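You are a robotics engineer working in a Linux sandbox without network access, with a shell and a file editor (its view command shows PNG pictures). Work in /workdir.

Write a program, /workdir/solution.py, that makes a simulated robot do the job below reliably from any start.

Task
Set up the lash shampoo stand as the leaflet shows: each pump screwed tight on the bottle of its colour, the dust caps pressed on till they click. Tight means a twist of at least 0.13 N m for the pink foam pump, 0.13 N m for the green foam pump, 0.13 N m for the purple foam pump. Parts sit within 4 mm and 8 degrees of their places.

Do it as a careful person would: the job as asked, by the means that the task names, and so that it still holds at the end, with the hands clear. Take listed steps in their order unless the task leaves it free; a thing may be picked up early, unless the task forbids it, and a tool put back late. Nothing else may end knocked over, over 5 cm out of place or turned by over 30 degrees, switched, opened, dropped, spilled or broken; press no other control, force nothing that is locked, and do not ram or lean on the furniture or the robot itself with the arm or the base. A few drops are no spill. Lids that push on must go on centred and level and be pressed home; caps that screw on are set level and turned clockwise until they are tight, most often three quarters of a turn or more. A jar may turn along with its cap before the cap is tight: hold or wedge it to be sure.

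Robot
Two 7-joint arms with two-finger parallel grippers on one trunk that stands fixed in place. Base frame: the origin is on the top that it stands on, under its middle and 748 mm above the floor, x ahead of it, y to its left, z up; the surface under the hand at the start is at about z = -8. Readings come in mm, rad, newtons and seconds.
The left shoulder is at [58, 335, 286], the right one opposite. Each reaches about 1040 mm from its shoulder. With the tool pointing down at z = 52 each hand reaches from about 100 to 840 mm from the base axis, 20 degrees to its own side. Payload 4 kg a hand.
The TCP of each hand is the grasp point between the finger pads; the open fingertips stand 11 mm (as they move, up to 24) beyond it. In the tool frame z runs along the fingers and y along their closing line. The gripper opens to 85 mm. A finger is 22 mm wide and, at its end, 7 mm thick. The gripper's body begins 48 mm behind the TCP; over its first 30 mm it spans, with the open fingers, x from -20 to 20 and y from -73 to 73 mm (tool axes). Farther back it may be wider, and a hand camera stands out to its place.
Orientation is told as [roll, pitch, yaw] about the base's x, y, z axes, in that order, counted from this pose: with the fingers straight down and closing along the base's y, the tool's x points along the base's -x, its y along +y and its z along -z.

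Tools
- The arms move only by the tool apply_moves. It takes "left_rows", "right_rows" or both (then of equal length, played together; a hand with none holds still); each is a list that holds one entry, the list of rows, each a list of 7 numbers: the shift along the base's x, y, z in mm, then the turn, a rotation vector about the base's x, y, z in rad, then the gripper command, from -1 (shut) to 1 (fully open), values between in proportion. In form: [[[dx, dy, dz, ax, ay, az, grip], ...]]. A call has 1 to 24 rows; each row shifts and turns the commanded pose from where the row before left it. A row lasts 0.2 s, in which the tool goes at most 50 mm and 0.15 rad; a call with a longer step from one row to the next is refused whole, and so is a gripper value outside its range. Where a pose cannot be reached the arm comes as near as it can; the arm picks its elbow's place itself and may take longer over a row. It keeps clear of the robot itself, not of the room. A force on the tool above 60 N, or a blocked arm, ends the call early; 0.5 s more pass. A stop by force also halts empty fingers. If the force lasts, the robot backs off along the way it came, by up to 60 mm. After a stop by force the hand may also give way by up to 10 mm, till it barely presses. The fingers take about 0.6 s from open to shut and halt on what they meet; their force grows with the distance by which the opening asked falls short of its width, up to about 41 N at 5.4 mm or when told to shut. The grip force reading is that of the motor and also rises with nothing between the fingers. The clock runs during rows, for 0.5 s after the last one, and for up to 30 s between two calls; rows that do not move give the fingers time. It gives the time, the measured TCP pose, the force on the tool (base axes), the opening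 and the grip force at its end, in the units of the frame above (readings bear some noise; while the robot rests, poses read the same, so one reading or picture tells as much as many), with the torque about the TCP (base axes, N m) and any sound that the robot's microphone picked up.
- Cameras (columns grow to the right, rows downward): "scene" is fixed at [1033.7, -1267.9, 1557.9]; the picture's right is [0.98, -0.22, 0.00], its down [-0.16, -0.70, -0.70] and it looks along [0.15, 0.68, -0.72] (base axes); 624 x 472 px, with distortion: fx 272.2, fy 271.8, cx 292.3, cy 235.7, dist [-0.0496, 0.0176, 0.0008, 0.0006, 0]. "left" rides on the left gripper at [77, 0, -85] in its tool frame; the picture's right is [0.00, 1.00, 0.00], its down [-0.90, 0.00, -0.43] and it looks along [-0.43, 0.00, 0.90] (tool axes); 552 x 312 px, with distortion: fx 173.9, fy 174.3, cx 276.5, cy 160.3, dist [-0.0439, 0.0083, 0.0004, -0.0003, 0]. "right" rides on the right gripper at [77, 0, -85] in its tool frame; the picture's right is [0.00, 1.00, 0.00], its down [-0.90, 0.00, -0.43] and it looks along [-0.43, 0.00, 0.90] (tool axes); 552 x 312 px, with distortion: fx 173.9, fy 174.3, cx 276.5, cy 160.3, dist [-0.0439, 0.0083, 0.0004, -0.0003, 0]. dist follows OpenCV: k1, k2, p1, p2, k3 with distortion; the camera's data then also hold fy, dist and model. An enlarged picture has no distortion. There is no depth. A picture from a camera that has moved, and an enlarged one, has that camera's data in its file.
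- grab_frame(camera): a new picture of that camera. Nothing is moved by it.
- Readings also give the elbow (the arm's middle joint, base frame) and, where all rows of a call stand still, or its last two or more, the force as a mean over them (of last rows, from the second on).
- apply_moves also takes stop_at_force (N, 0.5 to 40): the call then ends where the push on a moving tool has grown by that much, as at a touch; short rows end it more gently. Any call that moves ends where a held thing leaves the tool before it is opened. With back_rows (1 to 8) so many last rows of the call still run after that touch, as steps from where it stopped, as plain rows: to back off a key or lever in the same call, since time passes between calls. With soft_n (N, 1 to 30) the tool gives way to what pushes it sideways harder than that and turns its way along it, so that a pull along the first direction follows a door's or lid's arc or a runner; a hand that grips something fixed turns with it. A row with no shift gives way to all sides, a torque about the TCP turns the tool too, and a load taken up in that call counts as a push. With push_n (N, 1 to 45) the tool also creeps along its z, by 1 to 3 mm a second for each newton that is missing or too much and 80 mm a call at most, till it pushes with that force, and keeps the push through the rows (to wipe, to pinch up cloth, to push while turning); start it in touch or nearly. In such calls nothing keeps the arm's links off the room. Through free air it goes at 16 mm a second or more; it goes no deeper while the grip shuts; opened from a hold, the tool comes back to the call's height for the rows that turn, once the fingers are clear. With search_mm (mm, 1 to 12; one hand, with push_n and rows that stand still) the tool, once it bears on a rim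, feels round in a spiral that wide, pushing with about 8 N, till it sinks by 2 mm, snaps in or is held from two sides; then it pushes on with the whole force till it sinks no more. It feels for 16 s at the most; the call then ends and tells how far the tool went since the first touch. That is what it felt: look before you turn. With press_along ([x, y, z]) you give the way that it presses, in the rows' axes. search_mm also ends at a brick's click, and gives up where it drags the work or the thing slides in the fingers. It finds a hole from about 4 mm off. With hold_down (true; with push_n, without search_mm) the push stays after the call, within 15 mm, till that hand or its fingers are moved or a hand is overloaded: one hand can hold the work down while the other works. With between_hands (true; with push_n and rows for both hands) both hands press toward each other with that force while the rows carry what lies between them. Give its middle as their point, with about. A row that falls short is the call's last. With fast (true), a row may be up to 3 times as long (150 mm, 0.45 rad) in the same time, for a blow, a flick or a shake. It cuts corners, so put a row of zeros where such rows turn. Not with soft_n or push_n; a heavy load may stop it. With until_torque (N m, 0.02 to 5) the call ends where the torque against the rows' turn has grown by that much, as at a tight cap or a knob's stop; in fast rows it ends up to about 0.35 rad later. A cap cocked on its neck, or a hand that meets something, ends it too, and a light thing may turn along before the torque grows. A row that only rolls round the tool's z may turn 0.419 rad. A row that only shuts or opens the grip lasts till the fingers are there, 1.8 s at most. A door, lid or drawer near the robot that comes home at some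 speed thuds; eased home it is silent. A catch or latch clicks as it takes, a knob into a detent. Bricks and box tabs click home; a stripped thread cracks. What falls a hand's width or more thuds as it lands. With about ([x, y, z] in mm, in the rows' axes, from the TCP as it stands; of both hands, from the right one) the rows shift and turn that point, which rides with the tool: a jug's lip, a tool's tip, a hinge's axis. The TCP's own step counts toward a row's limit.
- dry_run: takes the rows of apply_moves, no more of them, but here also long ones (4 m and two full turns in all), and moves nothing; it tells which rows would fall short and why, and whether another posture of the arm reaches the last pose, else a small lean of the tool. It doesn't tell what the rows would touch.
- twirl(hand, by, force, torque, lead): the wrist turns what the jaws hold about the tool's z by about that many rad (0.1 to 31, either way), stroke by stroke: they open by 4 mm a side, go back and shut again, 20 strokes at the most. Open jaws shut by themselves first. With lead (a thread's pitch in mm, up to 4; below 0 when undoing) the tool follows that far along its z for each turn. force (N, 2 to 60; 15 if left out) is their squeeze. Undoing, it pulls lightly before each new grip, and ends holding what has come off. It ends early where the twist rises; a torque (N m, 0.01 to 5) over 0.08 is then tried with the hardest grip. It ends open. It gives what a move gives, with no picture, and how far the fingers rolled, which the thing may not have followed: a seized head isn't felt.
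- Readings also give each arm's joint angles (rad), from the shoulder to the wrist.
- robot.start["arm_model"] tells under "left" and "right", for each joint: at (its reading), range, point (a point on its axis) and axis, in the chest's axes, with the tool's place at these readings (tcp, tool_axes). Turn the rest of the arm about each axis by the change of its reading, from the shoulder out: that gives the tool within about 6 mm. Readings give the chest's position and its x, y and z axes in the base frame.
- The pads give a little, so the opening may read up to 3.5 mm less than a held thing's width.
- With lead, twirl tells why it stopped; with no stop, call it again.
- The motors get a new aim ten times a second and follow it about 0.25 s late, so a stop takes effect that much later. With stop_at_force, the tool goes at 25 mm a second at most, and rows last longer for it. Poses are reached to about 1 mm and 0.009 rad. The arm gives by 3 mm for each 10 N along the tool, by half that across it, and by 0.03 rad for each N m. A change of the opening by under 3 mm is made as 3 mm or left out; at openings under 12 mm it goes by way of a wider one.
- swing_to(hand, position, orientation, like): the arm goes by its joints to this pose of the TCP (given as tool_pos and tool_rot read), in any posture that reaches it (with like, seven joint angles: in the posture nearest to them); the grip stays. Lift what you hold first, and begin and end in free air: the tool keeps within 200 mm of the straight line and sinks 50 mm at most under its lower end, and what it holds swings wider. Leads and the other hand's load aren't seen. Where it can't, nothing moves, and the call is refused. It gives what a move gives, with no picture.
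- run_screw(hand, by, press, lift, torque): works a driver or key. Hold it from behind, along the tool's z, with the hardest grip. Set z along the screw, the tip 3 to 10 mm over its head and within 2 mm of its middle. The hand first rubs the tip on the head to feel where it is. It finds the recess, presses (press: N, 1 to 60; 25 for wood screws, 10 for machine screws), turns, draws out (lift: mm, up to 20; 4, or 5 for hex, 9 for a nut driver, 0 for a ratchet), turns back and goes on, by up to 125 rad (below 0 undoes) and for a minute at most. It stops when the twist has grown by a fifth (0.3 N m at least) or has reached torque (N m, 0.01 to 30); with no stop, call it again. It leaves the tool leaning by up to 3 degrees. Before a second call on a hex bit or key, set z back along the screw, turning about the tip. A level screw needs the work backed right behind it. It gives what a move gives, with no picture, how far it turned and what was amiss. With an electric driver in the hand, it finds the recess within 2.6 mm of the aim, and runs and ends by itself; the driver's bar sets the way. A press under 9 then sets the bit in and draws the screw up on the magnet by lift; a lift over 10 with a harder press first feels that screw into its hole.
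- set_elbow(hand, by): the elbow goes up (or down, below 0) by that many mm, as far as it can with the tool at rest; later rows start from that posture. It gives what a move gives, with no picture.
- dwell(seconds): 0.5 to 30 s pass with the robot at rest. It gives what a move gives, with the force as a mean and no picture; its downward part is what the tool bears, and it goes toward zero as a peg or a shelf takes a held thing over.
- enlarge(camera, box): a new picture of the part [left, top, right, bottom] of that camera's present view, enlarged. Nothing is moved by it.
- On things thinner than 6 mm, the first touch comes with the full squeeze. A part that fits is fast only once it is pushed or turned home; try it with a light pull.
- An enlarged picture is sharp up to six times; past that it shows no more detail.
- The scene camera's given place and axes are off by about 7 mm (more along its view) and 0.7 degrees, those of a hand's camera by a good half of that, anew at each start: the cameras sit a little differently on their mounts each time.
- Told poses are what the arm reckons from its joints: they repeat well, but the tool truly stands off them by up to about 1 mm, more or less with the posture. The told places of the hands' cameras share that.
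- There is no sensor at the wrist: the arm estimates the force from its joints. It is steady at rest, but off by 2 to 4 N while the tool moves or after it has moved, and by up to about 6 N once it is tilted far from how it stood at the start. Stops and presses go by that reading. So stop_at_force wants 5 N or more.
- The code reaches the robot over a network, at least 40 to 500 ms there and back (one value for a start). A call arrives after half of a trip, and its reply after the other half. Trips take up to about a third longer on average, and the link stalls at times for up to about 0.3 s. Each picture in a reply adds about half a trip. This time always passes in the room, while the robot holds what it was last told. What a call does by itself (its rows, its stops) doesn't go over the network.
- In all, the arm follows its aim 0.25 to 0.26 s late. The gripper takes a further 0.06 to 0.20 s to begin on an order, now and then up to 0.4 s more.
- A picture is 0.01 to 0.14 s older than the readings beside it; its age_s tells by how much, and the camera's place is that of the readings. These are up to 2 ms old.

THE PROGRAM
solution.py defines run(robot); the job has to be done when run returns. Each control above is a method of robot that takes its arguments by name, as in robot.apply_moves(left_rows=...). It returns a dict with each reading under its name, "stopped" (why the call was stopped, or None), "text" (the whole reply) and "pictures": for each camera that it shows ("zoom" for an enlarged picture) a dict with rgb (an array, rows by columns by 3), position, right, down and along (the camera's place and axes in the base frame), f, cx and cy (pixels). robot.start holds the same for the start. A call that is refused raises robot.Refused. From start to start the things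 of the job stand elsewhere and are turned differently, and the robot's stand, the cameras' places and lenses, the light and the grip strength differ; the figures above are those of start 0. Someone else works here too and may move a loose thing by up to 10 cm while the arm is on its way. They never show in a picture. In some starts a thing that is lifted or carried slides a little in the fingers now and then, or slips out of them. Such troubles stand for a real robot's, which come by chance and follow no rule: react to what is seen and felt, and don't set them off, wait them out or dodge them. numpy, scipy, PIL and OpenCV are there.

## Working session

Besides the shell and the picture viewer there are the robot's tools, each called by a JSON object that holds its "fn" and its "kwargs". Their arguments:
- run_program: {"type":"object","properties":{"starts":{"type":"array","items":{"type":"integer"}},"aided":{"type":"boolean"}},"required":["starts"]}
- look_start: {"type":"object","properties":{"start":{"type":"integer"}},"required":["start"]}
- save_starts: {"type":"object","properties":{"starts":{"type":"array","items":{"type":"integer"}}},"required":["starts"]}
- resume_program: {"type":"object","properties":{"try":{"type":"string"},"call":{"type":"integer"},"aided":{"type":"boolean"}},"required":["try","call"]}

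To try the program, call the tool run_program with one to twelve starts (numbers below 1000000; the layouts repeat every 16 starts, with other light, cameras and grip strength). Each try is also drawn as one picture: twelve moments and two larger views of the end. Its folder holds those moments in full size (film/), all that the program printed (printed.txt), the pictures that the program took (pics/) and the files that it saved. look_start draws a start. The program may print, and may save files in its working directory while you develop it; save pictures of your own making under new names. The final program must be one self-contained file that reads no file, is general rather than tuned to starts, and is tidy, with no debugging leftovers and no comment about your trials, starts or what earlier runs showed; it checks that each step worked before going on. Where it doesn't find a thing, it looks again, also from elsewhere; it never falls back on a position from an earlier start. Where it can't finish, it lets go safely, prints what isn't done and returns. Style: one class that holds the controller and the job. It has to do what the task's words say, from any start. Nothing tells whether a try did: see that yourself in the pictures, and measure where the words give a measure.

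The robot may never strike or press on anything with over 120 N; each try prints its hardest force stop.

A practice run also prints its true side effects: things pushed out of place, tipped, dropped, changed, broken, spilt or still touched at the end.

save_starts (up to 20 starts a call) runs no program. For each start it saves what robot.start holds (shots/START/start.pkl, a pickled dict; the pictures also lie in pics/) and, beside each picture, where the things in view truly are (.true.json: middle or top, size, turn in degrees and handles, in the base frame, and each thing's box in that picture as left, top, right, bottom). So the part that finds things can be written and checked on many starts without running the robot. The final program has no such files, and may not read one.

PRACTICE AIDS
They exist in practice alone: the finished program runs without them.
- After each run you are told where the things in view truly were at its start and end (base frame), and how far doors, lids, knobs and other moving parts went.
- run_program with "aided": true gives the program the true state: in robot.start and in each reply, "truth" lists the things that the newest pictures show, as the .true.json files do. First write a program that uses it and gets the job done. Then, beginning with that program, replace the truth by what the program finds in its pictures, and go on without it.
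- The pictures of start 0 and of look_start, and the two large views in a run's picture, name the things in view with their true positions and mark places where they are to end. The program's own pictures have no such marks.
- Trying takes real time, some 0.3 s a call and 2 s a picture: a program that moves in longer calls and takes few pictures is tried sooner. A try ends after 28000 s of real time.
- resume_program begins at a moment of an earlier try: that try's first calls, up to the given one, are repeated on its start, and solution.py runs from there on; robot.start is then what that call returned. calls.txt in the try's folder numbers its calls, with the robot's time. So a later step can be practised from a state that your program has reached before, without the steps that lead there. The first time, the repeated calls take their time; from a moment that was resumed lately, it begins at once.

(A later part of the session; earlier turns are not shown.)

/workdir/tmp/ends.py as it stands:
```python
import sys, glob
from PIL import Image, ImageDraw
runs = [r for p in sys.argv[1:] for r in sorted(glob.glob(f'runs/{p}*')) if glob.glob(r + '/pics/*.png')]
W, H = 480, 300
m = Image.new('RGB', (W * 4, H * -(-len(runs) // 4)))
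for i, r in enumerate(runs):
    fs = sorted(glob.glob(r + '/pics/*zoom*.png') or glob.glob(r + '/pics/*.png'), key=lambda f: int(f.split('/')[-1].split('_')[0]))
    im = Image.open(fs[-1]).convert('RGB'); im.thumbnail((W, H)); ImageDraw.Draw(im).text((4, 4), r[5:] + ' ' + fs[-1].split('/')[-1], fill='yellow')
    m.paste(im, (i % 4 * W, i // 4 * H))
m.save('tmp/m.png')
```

{"fn": "run_program", "kwargs": {"starts": [250,251,252,253,254,255,256,257,258,259]}}

```text
start 250: the program ran to its end; ended at 1656 s after 1030 calls; force stops 0; side effects: none; picture: runs/066_start250/film.png
truly, at the start (base frame, mm): foamer stand middle [502.0, -58.0, 15.0], turned 26.0 degrees; pink foamer bottle middle [322.0, -404.0, 52.0], turned -12.0 degrees; green foamer bottle middle [342.0, -182.0, 52.0], turned 20.0 degrees; purple foamer bottle middle [419.0, -324.0, 52.0], turned 59.0 degrees; cleansing brush middle [255.0, -287.0, 54.0], turned 46.0 degrees; cleansing brush middle [310.0, -229.0, 54.0], turned 46.0 degrees; pink foam pump middle [706.0, 346.0, 23.0], turned 147.0 degrees; clear dust cap middle [807.0, 126.0, 22.0], turned -67.0 degrees; green foam pump middle [687.0, 135.0, 23.0], turned 102.0 degrees; clear dust cap middle [713.0, -31.0, 16.0], turned -124.0 degrees; purple foam pump middle [777.0, 228.0, 21.0], turned 162.0 degrees; clear dust cap middle [774.0, 57.0, 22.0], turned 6.0 degrees; lash shampoo stand leaflet middle [291.0, 135.0, 131.0], turned 45.0 degrees; bottle tray middle [326.0, -299.0, 14.0], turned 46.0 degrees; pump tray middle [714.0, 165.0, 40.0], turned 48.0 degrees
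truly, at the end (base frame, mm): foamer stand middle [504.0, -59.0, 15.0], turned 25.0 degrees; pink foamer bottle middle [438.0, -75.0, 54.0], turned -17.0 degrees; green foamer bottle middle [500.0, -48.0, 54.0], turned 10.0 degrees; purple foamer bottle middle [561.0, -19.0, 54.0], turned 67.0 degrees; cleansing brush middle [486.0, -98.0, 56.0], turned -3.0 degrees; cleansing brush middle [547.0, -70.0, 56.0], turned 26.0 degrees; pink foam pump middle [438.0, -75.0, 76.0], turned -65.0 degrees; clear dust cap middle [561.0, -19.0, 122.0], turned -112.0 degrees; green foam pump middle [500.0, -48.0, 76.0], turned -100.0 degrees; clear dust cap middle [438.0, -75.0, 122.0], turned -66.0 degrees; purple foam pump middle [561.0, -19.0, 76.0], turned -134.0 degrees; clear dust cap middle [500.0, -48.0, 122.0], turned -45.0 degrees; pink staff t-shirt middle [397.0, 582.0, 47.0], its own corners (two of the hem, then the upper outer ends) [[472.0, 524.0, 7.0], [377.0, 575.0, 5.0], [544.0, 622.0, 15.0], [408.0, 491.0, 5.0]], the middle of its top edge [338.0, 680.0, 8.0], 12% lying open; linen tub middle [407.0, 604.0, 41.0], turned 47.0 degrees; bottle tray middle [326.0, -299.0, 14.0], turned 46.0 degrees
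truly, parts that move: blonde brow powder case lid turns from 0 (shut) to 105 (open) degrees: -0 at the start, -0 to -0 on the way, -0 at the end; rose blush compact lid turns from 0 (shut) to 105 (open) degrees: 6.6 at the start, 6.6 to 6.6 on the way, 6.6 at the end; nude eye palette lid turns from 0 (shut) to 105 (open) degrees: 100.2 at the start, 100.2 to 100.2 on the way, 100.2 at the end
The stand is set up.

start 251: the program ran to its end; ended at 1855 s after 982 calls; force stops 0; side effects: none; picture: runs/066_start251/film.png
truly, at the start (base frame, mm): foamer stand middle [490.0, -33.0, 9.0], turned -139.0 degrees; pink foamer bottle middle [309.0, -136.0, 46.0], turned 89.0 degrees; green foamer bottle middle [499.0, -262.0, 46.0], turned -132.0 degrees; purple foamer bottle middle [313.0, -342.0, 46.0], turned -25.0 degrees; cleansing brush middle [282.0, -263.0, 48.0], turned 55.0 degrees; cleansing brush middle [328.0, -198.0, 48.0], turned 55.0 degrees; pink foam pump middle [695.0, 372.0, 17.0], turned -48.0 degrees; clear dust cap middle [696.0, 89.0, 16.0], turned -65.0 degrees; green foam pump middle [609.0, 108.0, 11.0], turned -86.0 degrees; clear dust cap middle [780.0, 146.0, 16.0], turned -85.0 degrees; purple foam pump middle [696.0, 198.0, 17.0], turned 26.0 degrees; clear dust cap middle [760.0, 239.0, 16.0], turned 65.0 degrees; lash shampoo stand leaflet middle [300.0, 149.0, 125.0], turned 57.0 degrees; bottle tray middle [354.0, -265.0, 8.0], turned 55.0 degrees; pump tray middle [700.0, 204.0, 34.0], turned 51.0 degrees
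truly, at the end (base frame, mm): foamer stand middle [491.0, -34.0, 9.0], turned -139.0 degrees; pink foamer bottle middle [551.0, 1.0, 48.0], turned 170.0 degrees; green foamer bottle middle [499.0, -44.0, 48.0], turned -91.0 degrees; purple foamer bottle middle [448.0, -87.0, 48.0], turned 24.0 degrees; cleansing brush middle [499.0, 9.0, 50.0], turned -165.0 degrees; cleansing brush middle [447.0, -34.0, 50.0], turned -126.0 degrees; pink foam pump middle [551.0, 1.0, 70.0], turned -154.0 degrees; clear dust cap middle [499.0, -44.0, 116.0], turned -96.0 degrees; green foam pump middle [499.0, -44.0, 70.0], turned 104.0 degrees; clear dust cap middle [448.0, -87.0, 116.0], turned -164.0 degrees; purple foam pump middle [448.0, -87.0, 70.0], turned 26.0 degrees; clear dust cap middle [551.0, 1.0, 116.0], turned 15.0 degrees; pink staff t-shirt middle [351.0, 603.0, 41.0], its own corners (two of the hem, then the upper outer ends) [[430.0, 551.0, 1.0], [331.0, 595.0, -1.0], [495.0, 653.0, 10.0], [368.0, 513.0, -1.0]], the middle of its top edge [286.0, 698.0, 3.0], 12% lying open; linen tub middle [359.0, 626.0, 35.0], turned 51.0 degrees; bottle tray middle [354.0, -265.0, 8.0], turned 55.0 degrees
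truly, parts that move: rose blush compact lid turns from 0 (shut) to 105 (open) degrees: -0 at the start, -0 to -0 on the way, -0 at the end; blonde brow powder case lid turns from 0 (shut) to 105 (open) degrees: 13.6 at the start, 13.6 to 13.6 on the way, 13.6 at the end; nude eye palette lid turns from 0 (shut) to 105 (open) degrees: 93.7 at the start, 93.7 to 93.7 on the way, 93.7 at the end
The stand is set up.

start 252: the program ran to its end; ended at 1636 s after 1089 calls; force stops 0; side effects: none; picture: runs/066_start252/film.png
truly, at the start (base frame, mm): foamer stand middle [518.0, -36.0, 11.0], turned 103.0 degrees; pink foamer bottle middle [349.0, -198.0, 48.0], turned 159.0 degrees; green foamer bottle middle [291.0, -375.0, 48.0], turned 66.0 degrees; purple foamer bottle middle [366.0, -333.0, 48.0], turned 25.0 degrees; cleansing brush middle [219.0, -244.0, 50.0], turned 45.0 degrees; cleansing brush middle [275.0, -187.0, 50.0], turned 45.0 degrees; pink foam pump middle [687.0, 276.0, 19.0], turned -133.0 degrees; clear dust cap middle [699.0, 71.0, 18.0], turned -175.0 degrees; green foam pump middle [853.0, 353.0, 13.0], turned 68.0 degrees; clear dust cap middle [717.0, 4.0, 18.0], turned 127.0 degrees; purple foam pump middle [742.0, 319.0, 13.0], turned 170.0 degrees; clear dust cap middle [823.0, 149.0, 18.0], turned 4.0 degrees; lash shampoo stand leaflet middle [299.0, 147.0, 127.0], turned 40.0 degrees; bottle tray middle [290.0, -258.0, 10.0], turned 45.0 degrees; pump tray middle [745.0, 137.0, 36.0], turned 38.0 degrees
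truly, at the end (base frame, mm): foamer stand middle [519.0, -36.0, 11.0], turned 103.0 degrees; pink foamer bottle middle [524.0, -105.0, 50.0], turned -170.0 degrees; green foamer bottle middle [508.0, -37.0, 50.0], turned 59.0 degrees; purple foamer bottle middle [492.0, 27.0, 50.0], turned -12.0 degrees; cleansing brush middle [539.0, 4.0, 52.0], turned 40.0 degrees; cleansing brush middle [553.0, -62.0, 52.0], turned 36.0 degrees; pink foam pump middle [524.0, -105.0, 72.0], turned 12.0 degrees; clear dust cap middle [524.0, -105.0, 118.0], turned 160.0 degrees; green foam pump middle [508.0, -37.0, 72.0], turned -110.0 degrees; clear dust cap middle [508.0, -37.0, 118.0], turned 177.0 degrees; purple foam pump middle [492.0, 27.0, 72.0], turned -124.0 degrees; clear dust cap middle [492.0, 27.0, 118.0], turned -2.0 degrees; pink staff t-shirt middle [483.0, 599.0, 43.0], its own corners (two of the hem, then the upper outer ends) [[548.0, 532.0, 3.0], [461.0, 596.0, 1.0], [634.0, 618.0, 12.0], [480.0, 508.0, 1.0]], the middle of its top edge [438.0, 705.0, 5.0], 12% lying open; linen tub middle [495.0, 620.0, 37.0], turned 39.0 degrees; bottle tray middle [290.0, -258.0, 10.0], turned 45.0 degrees
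truly, parts that move: blonde brow powder case lid turns from 0 (shut) to 105 (open) degrees: -0 at the start, -0 to -0 on the way, -0 at the end; rose blush compact lid turns from 0 (shut) to 105 (open) degrees: 17.7 at the start, 17.7 to 17.7 on the way, 17.7 at the end; nude eye palette lid turns from 0 (shut) to 105 (open) degrees: 94.3 at the start, 94.3 to 94.3 on the way, 94.3 at the end
The stand is set up.

start 253: the program ran to its end; ended at 1862 s after 1056 calls; force stops 0; side effects: none; picture: runs/066_start253/film.png
truly, at the start (base frame, mm): foamer stand middle [530.0, -30.0, 14.0], turned 167.0 degrees; pink foamer bottle middle [371.0, -184.0, 52.0], turned 35.0 degrees; green foamer bottle middle [230.0, -217.0, 52.0], turned 67.0 degrees; purple foamer bottle middle [288.0, -299.0, 52.0], turned -105.0 degrees; cleansing brush middle [267.0, -244.0, 53.0], turned 54.0 degrees; cleansing brush middle [314.0, -180.0, 53.0], turned 54.0 degrees; pink foam pump middle [691.0, 209.0, 23.0], turned 105.0 degrees; clear dust cap middle [756.0, 122.0, 21.0], turned 22.0 degrees; green foam pump middle [570.0, 317.0, 23.0], turned 75.0 degrees; clear dust cap middle [641.0, 59.0, 15.0], turned -10.0 degrees; purple foam pump middle [777.0, 407.0, 24.0], turned -171.0 degrees; clear dust cap middle [810.0, 190.0, 21.0], turned 153.0 degrees; lash shampoo stand leaflet middle [262.0, 142.0, 131.0], turned 51.0 degrees; bottle tray middle [339.0, -248.0, 13.0], turned 54.0 degrees; pump tray middle [686.0, 217.0, 39.0], turned 51.0 degrees
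truly, at the end (base frame, mm): foamer stand middle [532.0, -31.0, 14.0], turned 168.0 degrees; pink foamer bottle middle [597.0, -59.0, 54.0], turned 25.0 degrees; green foamer bottle middle [530.0, -44.0, 54.0], turned 94.0 degrees; purple foamer bottle middle [463.0, -29.0, 54.0], turned -63.0 degrees; cleansing brush middle [505.0, 6.0, 55.0], turned 88.0 degrees; cleansing brush middle [571.0, -11.0, 55.0], turned 68.0 degrees; pink foam pump middle [597.0, -59.0, 76.0], turned -92.0 degrees; clear dust cap middle [530.0, -44.0, 121.0], turned -22.0 degrees; green foam pump middle [530.0, -44.0, 76.0], turned -46.0 degrees; clear dust cap middle [597.0, -59.0, 121.0], turned -1.0 degrees; purple foam pump middle [463.0, -29.0, 76.0], turned 96.0 degrees; clear dust cap middle [463.0, -29.0, 121.0], turned 87.0 degrees; pink staff t-shirt middle [341.0, 620.0, 47.0], its own corners (two of the hem, then the upper outer ends) [[419.0, 567.0, 7.0], [321.0, 612.0, 5.0], [485.0, 669.0, 15.0], [357.0, 530.0, 4.0]], the middle of its top edge [276.0, 715.0, 8.0], 12% lying open; linen tub middle [349.0, 643.0, 41.0], turned 51.0 degrees
truly, parts that move: blonde brow powder case lid turns from 0 (shut) to 105 (open) degrees: 13.3 at the start, 13.3 to 13.3 on the way, 13.3 at the end; rose blush compact lid turns from 0 (shut) to 105 (open) degrees: -0 at the start, -0 to -0 on the way, -0 at the end; nude eye palette lid turns from 0 (shut) to 105 (open) degrees: 101.6 at the start, 101.6 to 101.6 on the way, 101.6 at the end
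The stand is set up.

start 254: the program ran to its end; ended at 1739 s after 1273 calls; force stops 0; side effects: none; picture: runs/066_start254/film.png
truly, at the start (base frame, mm): foamer stand middle [477.0, -63.0, 8.0], turned -48.0 degrees; pink foamer bottle middle [353.0, -209.0, 46.0], turned 54.0 degrees; green foamer bottle middle [272.0, -140.0, 46.0], turned -142.0 degrees; purple foamer bottle middle [198.0, -234.0, 46.0], turned -149.0 degrees; cleansing brush middle [275.0, -209.0, 47.0], turned 54.0 degrees; pink foam pump middle [610.0, 263.0, 16.0], turned -123.0 degrees; clear dust cap middle [641.0, 68.0, 9.0], turned 86.0 degrees; green foam pump middle [667.0, 349.0, 24.0], turned 13.0 degrees; clear dust cap middle [701.0, 16.0, 9.0], turned 73.0 degrees; purple foam pump middle [794.0, 394.0, 18.0], turned -87.0 degrees; clear dust cap middle [794.0, 213.0, 15.0], turned -72.0 degrees; lash shampoo stand leaflet middle [286.0, 128.0, 125.0], turned 51.0 degrees; pump tray middle [698.0, 210.0, 33.0], turned 50.0 degrees; bottle tray middle [300.0, -276.0, 7.0], turned 54.0 degrees
truly, at the end (base frame, mm): foamer stand middle [472.0, -59.0, 8.0], turned -50.0 degrees; pink foamer bottle middle [437.0, 1.0, 48.0], turned 67.0 degrees; green foamer bottle middle [482.0, -50.0, 48.0], turned -110.0 degrees; purple foamer bottle middle [526.0, -102.0, 48.0], turned -138.0 degrees; cleansing brush middle [473.0, -102.0, 49.0], turned -122.0 degrees; cleansing brush middle [428.0, -51.0, 49.0], turned 178.0 degrees; pink foam pump middle [437.0, 1.0, 69.0], turned -144.0 degrees; clear dust cap middle [437.0, 1.0, 115.0], turned 39.0 degrees; green foam pump middle [482.0, -50.0, 69.0], turned 82.0 degrees; clear dust cap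 middle [526.0, -102.0, 115.0], turned 108.0 degrees; purple foam pump middle [526.0, -102.0, 69.0], turned 85.0 degrees; clear dust cap middle [482.0, -50.0, 115.0], turned -148.0 degrees; pink staff t-shirt middle [356.0, 614.0, 41.0], its own corners (two of the hem, then the upper outer ends) [[433.0, 561.0, 0.0], [335.0, 606.0, -1.0], [500.0, 662.0, 9.0], [371.0, 524.0, -2.0]], the middle of its top edge [291.0, 710.0, 2.0], 12% lying open; linen tub middle [364.0, 637.0, 35.0], turned 50.0 degrees; bottle tray middle [300.0, -276.0, 7.0], turned 54.0 degrees
truly, parts that move: rose blush compact lid turns from 0 (shut) to 105 (open) degrees: -0 at the start, -0 to -0 on the way, -0 at the end; blonde brow powder case lid turns from 0 (shut) to 105 (open) degrees: -0 at the start, -0 to -0 on the way, -0 at the end; nude eye palette lid turns from 0 (shut) to 105 (open) degrees: 97.4 at the start, 97.4 to 97.4 on the way, 97.4 at the end
The stand is set up.

start 255: the program ran to its end; ended at 1534 s after 1075 calls; force stops 0; side effects: none; picture: runs/066_start255/film.png
truly, at the start (base frame, mm): foamer stand middle [652.0, 202.0, 7.0], turned 132.0 degrees; pink foamer bottle middle [554.0, -63.0, 44.0], turned 8.0 degrees; green foamer bottle middle [806.0, -116.0, 44.0], turned -40.0 degrees; purple foamer bottle middle [763.0, -25.0, 44.0], turned -26.0 degrees; cleansing brush middle [637.0, -170.0, 46.0], turned 104.0 degrees; cleansing brush middle [618.0, -92.0, 46.0], turned 104.0 degrees; pink foam pump middle [474.0, 532.0, 15.0], turned -59.0 degrees; clear dust cap middle [651.0, 408.0, 14.0], turned 137.0 degrees; green foam pump middle [609.0, 519.0, 15.0], turned -28.0 degrees; clear dust cap middle [726.0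, 450.0, 14.0], turned 17.0 degrees; purple foam pump middle [511.0, 389.0, 22.0], turned 49.0 degrees; clear dust cap middle [669.0, 577.0, 14.0], turned 91.0 degrees; lash shampoo stand leaflet middle [338.0, 170.0, 124.0], turned 88.0 degrees; pump tray middle [610.0, 503.0, 32.0], turned 91.0 degrees; bottle tray middle [686.0, -117.0, 6.0], turned 104.0 degrees
truly, at the end (base frame, mm): foamer stand middle [654.0, 203.0, 7.0], turned 131.0 degrees; pink foamer bottle middle [691.0, 144.0, 46.0], turned 22.0 degrees; green foamer bottle middle [646.0, 194.0, 46.0], turned -78.0 degrees; purple foamer bottle middle [601.0, 245.0, 46.0], turned -3.0 degrees; cleansing brush middle [653.0, 247.0, 48.0], turned -7.0 degrees; cleansing brush middle [698.0, 195.0, 48.0], turned 3.0 degrees; pink foam pump middle [691.0, 144.0, 68.0], turned 7.0 degrees; clear dust cap middle [691.0, 144.0, 114.0], turned 70.0 degrees; green foam pump middle [646.0, 194.0, 68.0], turned -95.0 degrees; clear dust cap middle [601.0, 245.0, 114.0], turned -23.0 degrees; purple foam pump middle [601.0, 245.0, 68.0], turned 81.0 degrees; clear dust cap middle [646.0, 194.0, 114.0], turned 51.0 degrees; pink staff t-shirt middle [75.0, 554.0, 40.0], its own corners (two of the hem, then the upper outer ends) [[168.0, 571.0, -1.0], [66.0, 534.0, -3.0], [143.0, 690.0, 8.0], [150.0, 501.0, -3.0]], the middle of its top edge [-38.0, 576.0, 1.0], 12% lying open; linen tub middle [65.0, 576.0, 33.0], turned 95.0 degrees
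truly, parts that move: blonde brow powder case lid turns from 0 (shut) to 105 (open) degrees: -0 at the start, -0 to -0 on the way, -0 at the end; rose blush compact lid turns from 0 (shut) to 105 (open) degrees: -0 at the start, -0 to -0 on the way, -0 at the end; nude eye palette lid turns from 0 (shut) to 105 (open) degrees: 98.4 at the start, 98.4 to 98.4 on the way, 98.4 at the end
The stand is set up.

start 256: the program ran to its end; ended at 1570 s after 1091 calls; force stops 0; side effects: none; picture: runs/066_start256/film.png
truly, at the start (base frame, mm): foamer stand middle [460.0, -53.0, 8.0], turned -64.0 degrees; pink foamer bottle middle [366.0, -166.0, 45.0], turned 146.0 degrees; green foamer bottle middle [418.0, -305.0, 45.0], turned 46.0 degrees; purple foamer bottle middle [239.0, -175.0, 45.0], turned -148.0 degrees; cleansing brush middle [252.0, -246.0, 47.0], turned 49.0 degrees; cleansing brush middle [305.0, -185.0, 47.0], turned 49.0 degrees; pink foam pump middle [735.0, 378.0, 9.0], turned 32.0 degrees; green foam pump middle [555.0, 377.0, 9.0], turned -53.0 degrees; clear dust cap middle [742.0, 120.0, 15.0], turned 68.0 degrees; purple foam pump middle [641.0, 204.0, 16.0], turned -23.0 degrees; clear dust cap middle [781.0, 159.0, 15.0], turned 126.0 degrees; lash shampoo stand leaflet middle [253.0, 150.0, 124.0], turned 43.0 degrees; bottle tray middle [324.0, -255.0, 7.0], turned 49.0 degrees; pump tray middle [673.0, 182.0, 33.0], turned 48.0 degrees
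truly, at the end (base frame, mm): foamer stand middle [460.0, -51.0, 8.0], turned -65.0 degrees; pink foamer bottle middle [441.0, 16.0, 47.0], turned 94.0 degrees; green foamer bottle middle [472.0, -46.0, 47.0], turned 33.0 degrees; purple foamer bottle middle [498.0, -107.0, 47.0], turned -143.0 degrees; cleansing brush middle [420.0, -32.0, 49.0], turned 158.0 degrees; cleansing brush middle [448.0, -91.0, 49.0], turned -126.0 degrees; pink foam pump middle [441.0, 16.0, 69.0], turned 177.0 degrees; clear dust cap middle [441.0, 16.0, 115.0], turned -51.0 degrees; green foam pump middle [472.0, -46.0, 69.0], turned 178.0 degrees; clear dust cap middle [498.0, -107.0, 115.0], turned 21.0 degrees; purple foam pump middle [498.0, -107.0, 69.0], turned 21.0 degrees; clear dust cap middle [472.0, -46.0, 115.0], turned 116.0 degrees; pink staff t-shirt middle [344.0, 597.0, 40.0], its own corners (two of the hem, then the upper outer ends) [[420.0, 541.0, 0.0], [324.0, 590.0, -2.0], [490.0, 640.0, 8.0], [356.0, 507.0, -2.0]], the middle of its top edge [283.0, 695.0, 1.0], 12% lying open; linen tub middle [353.0, 620.0, 34.0], turned 48.0 degrees
truly, parts that move: blonde brow powder case lid turns from 0 (shut) to 105 (open) degrees: -0 at the start, -0 to -0 on the way, -0 at the end; rose blush compact lid turns from 0 (shut) to 105 (open) degrees: -0 at the start, -0 to -0 on the way, -0 at the end; nude eye palette lid turns from 0 (shut) to 105 (open) degrees: 105 at the start, 105 to 105 on the way, 105 at the end
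Setback: the green pump slipped out of the fingers.
The stand is set up.

start 257: the program ran to its end; ended at 2087 s after 1135 calls; force stops 0; side effects: none; picture: runs/066_start257/film.png
truly, at the start (base frame, mm): foamer stand middle [489.0, -35.0, 11.0], turned 59.0 degrees; pink foamer bottle middle [155.0, -199.0, 48.0], turned 99.0 degrees; green foamer bottle middle [265.0, -316.0, 48.0], turned 75.0 degrees; purple foamer bottle middle [377.0, -270.0, 48.0], turned 168.0 degrees; cleansing brush middle [282.0, -134.0, 50.0], turned 41.0 degrees; pink foam pump middle [781.0, 294.0, 13.0], turned 121.0 degrees; clear dust cap middle [675.0, 140.0, 18.0], turned -30.0 degrees; green foam pump middle [657.0, 248.0, 19.0], turned 135.0 degrees; clear dust cap middle [720.0, 98.0, 18.0], turned 145.0 degrees; purple foam pump middle [607.0, 112.0, 26.0], turned -1.0 degrees; clear dust cap middle [816.0, 165.0, 18.0], turned -150.0 degrees; lash shampoo stand leaflet middle [233.0, 162.0, 128.0], turned 41.0 degrees; bottle tray middle [291.0, -206.0, 10.0], turned 41.0 degrees; pump tray middle [695.0, 199.0, 36.0], turned 43.0 degrees
truly, at the end (base frame, mm): foamer stand middle [489.0, -34.0, 11.0], turned 60.0 degrees; pink foamer bottle middle [445.0, -88.0, 50.0], turned 114.0 degrees; green foamer bottle middle [480.0, -28.0, 50.0], turned 68.0 degrees; purple foamer bottle middle [513.0, 30.0, 50.0], turned -141.0 degrees; cleansing brush middle [531.0, -19.0, 52.0], turned -35.0 degrees; cleansing brush middle [496.0, -77.0, 52.0], turned 35.0 degrees; pink foam pump middle [445.0, -88.0, 72.0], turned -117.0 degrees; clear dust cap middle [445.0, -88.0, 118.0], turned -80.0 degrees; green foam pump middle [480.0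, -28.0, 72.0], turned -178.0 degrees; clear dust cap middle [480.0, -28.0, 118.0], turned 145.0 degrees; purple foam pump middle [513.0, 30.0, 72.0], turned -105.0 degrees; clear dust cap middle [513.0, 30.0, 118.0], turned 156.0 degrees; pink staff t-shirt middle [403.0, 641.0, 44.0], its own corners (two of the hem, then the upper outer ends) [[474.0, 579.0, 3.0], [382.0, 636.0, 1.0], [552.0, 672.0, 12.0], [408.0, 550.0, 1.0]], the middle of its top edge [351.0, 743.0, 5.0], 12% lying open; linen tub middle [414.0, 662.0, 37.0], turned 43.0 degrees
truly, parts that move: blonde brow powder case lid turns from 0 (shut) to 105 (open) degrees: -0 at the start, -0 to -0 on the way, -0 at the end; rose blush compact lid turns from 0 (shut) to 105 (open) degrees: -0 at the start, -0 to -0 on the way, -0 at the end; nude eye palette lid turns from 0 (shut) to 105 (open) degrees: 105 at the start, 105 to 105 on the way, 105 at the end
The stand is set up.

start 258: the program ran to its end; ended at 1718 s after 1050 calls; force stops 0; side effects: none; picture: runs/066_start258/film.png
truly, at the start (base frame, mm): foamer stand middle [495.0, -71.0, 10.0], turned -39.0 degrees; pink foamer bottle middle [345.0, -245.0, 47.0], turned -162.0 degrees; green foamer bottle middle [206.0, -334.0, 47.0], turned 145.0 degrees; purple foamer bottle middle [428.0, -294.0, 47.0], turned 52.0 degrees; cleansing brush middle [283.0, -234.0, 49.0], turned 45.0 degrees; pink foam pump middle [701.0, 284.0, 12.0], turned 99.0 degrees; clear dust cap middle [702.0, -31.0, 17.0], turned -81.0 degrees; green foam pump middle [605.0, 181.0, 18.0], turned -36.0 degrees; clear dust cap middle [754.0, 49.0, 17.0], turned 45.0 degrees; purple foam pump middle [619.0, 32.0, 18.0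], turned 44.0 degrees; clear dust cap middle [833.0, 55.0, 17.0], turned 142.0 degrees; lash shampoo stand leaflet middle [298.0, 104.0, 126.0], turned 45.0 degrees; bottle tray middle [297.0, -305.0, 9.0], turned 45.0 degrees; pump tray middle [712.0, 92.0, 35.0], turned 45.0 degrees
truly, at the end (base frame, mm): foamer stand middle [498.0, -72.0, 10.0], turned -40.0 degrees; pink foamer bottle middle [454.0, -19.0, 49.0], turned -129.0 degrees; green foamer bottle middle [506.0, -63.0, 49.0], turned 79.0 degrees; purple foamer bottle middle [559.0, -107.0, 49.0], turned 41.0 degrees; cleansing brush middle [507.0, -115.0, 51.0], turned -131.0 degrees; cleansing brush middle [454.0, -72.0, 51.0], turned 119.0 degrees; pink foam pump middle [454.0, -19.0, 71.0], turned -12.0 degrees; clear dust cap middle [454.0, -19.0, 117.0], turned -21.0 degrees; green foam pump middle [506.0, -63.0, 71.0], turned 43.0 degrees; clear dust cap middle [506.0, -63.0, 117.0], turned -4.0 degrees; purple foam pump middle [559.0, -107.0, 71.0], turned 105.0 degrees; clear dust cap middle [559.0, -107.0, 117.0], turned 67.0 degrees; pink staff t-shirt middle [422.0, 557.0, 42.0], its own corners (two of the hem, then the upper outer ends) [[492.0, 495.0, 2.0], [401.0, 552.0, 0.0], [571.0, 588.0, 10.0], [426.0, 466.0, 0.0]], the middle of its top edge [369.0, 659.0, 3.0], 12% lying open; linen tub middle [433.0, 579.0, 36.0], turned 43.0 degrees; bottle tray middle [297.0, -305.0, 9.0], turned 45.0 degrees
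truly, parts that move: blonde brow powder case lid turns from 0 (shut) to 105 (open) degrees: -0 at the start, -0 to -0 on the way, -0 at the end; rose blush compact lid turns from 0 (shut) to 105 (open) degrees: 17.2 at the start, 17.2 to 17.2 on the way, 17.2 at the end; nude eye palette lid turns from 0 (shut) to 105 (open) degrees: 99.3 at the start, 99.3 to 99.3 on the way, 99.3 at the end
The stand is set up.

start 259: the program ran to its end; ended at 1937 s after 1149 calls; force stops 0; side effects: none; picture: runs/066_start259/film.png
truly, at the start (base frame, mm): foamer stand middle [446.0, 0.0, 7.0], turned -107.0 degrees; pink foamer bottle middle [197.0, -209.0, 45.0], turned 83.0 degrees; green foamer bottle middle [367.0, -289.0, 45.0], turned 144.0 degrees; purple foamer bottle middle [330.0, -402.0, 45.0], turned -145.0 degrees; cleansing brush middle [236.0, -250.0, 46.0], turned 45.0 degrees; cleansing brush middle [292.0, -193.0, 46.0], turned 45.0 degrees; pink foam pump middle [736.0, 315.0, 10.0], turned 79.0 degrees; clear dust cap middle [683.0, 63.0, 14.0], turned -33.0 degrees; green foam pump middle [642.0, 166.0, 16.0], turned -111.0 degrees; clear dust cap middle [743.0, 162.0, 14.0], turned -13.0 degrees; purple foam pump middle [510.0, 211.0, 16.0], turned 7.0 degrees; clear dust cap middle [756.0, 220.0, 14.0], turned 52.0 degrees; lash shampoo stand leaflet middle [281.0, 132.0, 124.0], turned 52.0 degrees; bottle tray middle [306.0, -264.0, 6.0], turned 45.0 degrees; pump tray middle [664.0, 200.0, 32.0], turned 52.0 degrees
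truly, at the end (base frame, mm): foamer stand middle [447.0, 3.0, 7.0], turned -107.0 degrees; pink foamer bottle middle [478.0, 64.0, 47.0], turned 162.0 degrees; green foamer bottle middle [459.0, -2.0, 47.0], turned 144.0 degrees; purple foamer bottle middle [440.0, -67.0, 47.0], turned -57.0 degrees; cleansing brush middle [429.0, 44.0, 48.0], turned -105.0 degrees; cleansing brush middle [411.0, -22.0, 48.0], turned -89.0 degrees; pink foam pump middle [478.0, 64.0, 69.0], turned -91.0 degrees; clear dust cap middle [478.0, 64.0, 114.0], turned -77.0 degrees; green foam pump middle [459.0, -2.0, 69.0], turned -145.0 degrees; clear dust cap middle [459.0, -2.0, 114.0], turned -20.0 degrees; purple foam pump middle [440.0, -67.0, 69.0], turned -33.0 degrees; clear dust cap middle [440.0, -67.0, 114.0], turned 36.0 degrees; pink staff t-shirt middle [337.0, 592.0, 40.0], its own corners (two of the hem, then the upper outer ends) [[415.0, 539.0, 0.0], [316.0, 584.0, -2.0], [480.0, 641.0, 8.0], [353.0, 502.0, -3.0]], the middle of its top edge [271.0, 687.0, 1.0], 12% lying open; linen tub middle [344.0, 615.0, 34.0], turned 51.0 degrees; bottle tray middle [306.0, -264.0, 6.0], turned 45.0 degrees
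truly, parts that move: blonde brow powder case lid turns from 0 (shut) to 105 (open) degrees: -0 at the start, -0 to -0 on the way, -0 at the end; rose blush compact lid turns from 0 (shut) to 105 (open) degrees: -0 at the start, -0 to -0 on the way, -0 at the end; nude eye palette lid turns from 0 (shut) to 105 (open) degrees: 100.9 at the start, 100.9 to 100.9 on the way, 100.9 at the end
Setback: the purple pump slipped out of the fingers.
The stand is set up.
```

```bash
cd /workdir && python3 tmp/ends.py 066; ls -la tmp/m.png; cmp solution.py tmp/solution_066.py && echo same; for s in 250 251 252 253 254 255 256 257 258 259; do echo -n "$s: "; tr '\n' ' ' < runs/066_start$s/printed.txt; echo -n " | thuds: "; grep -ci "thud" runs/066_start$s/calls.txt; done; head -3 runs/066_start250/calls.txt | cut -c1-200
```

```text
-rw-r--r-- 1 agent agent 1895158 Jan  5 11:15 tmp/m.png
same
250: The stand is set up.  | thuds: 0
251: The stand is set up.  | thuds: 0
252: The stand is set up.  | thuds: 0
253: The stand is set up.  | thuds: 0
254: The stand is set up.  | thuds: 0
255: The stand is set up.  | thuds: 0
256: Setback: the green pump slipped out of the fingers. The stand is set up.  | thuds: 0
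257: The stand is set up.  | thuds: 0
258: The stand is set up.  | thuds: 0
259: Setback: the purple pump slipped out of the fingers. The stand is set up.  | thuds: 0
1 1.0 s apply_moves
2 2.2 s apply_moves
3 5.1 s swing_to
```

View /workdir/tmp/m.png

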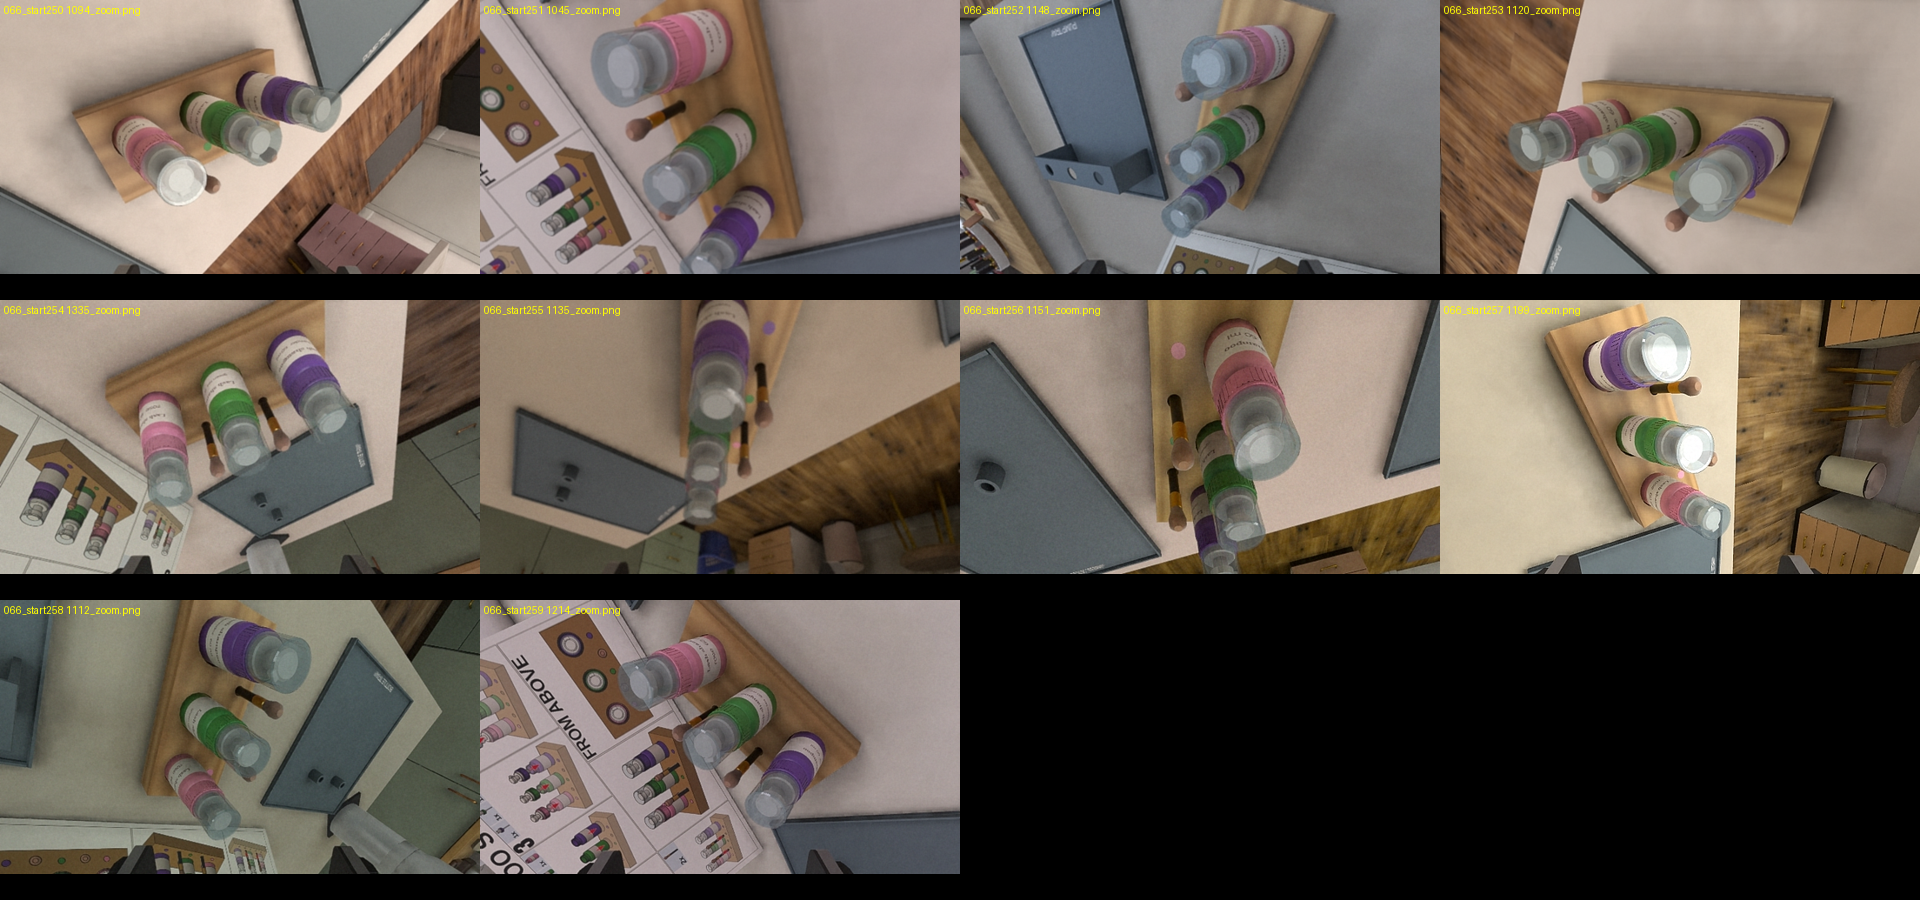

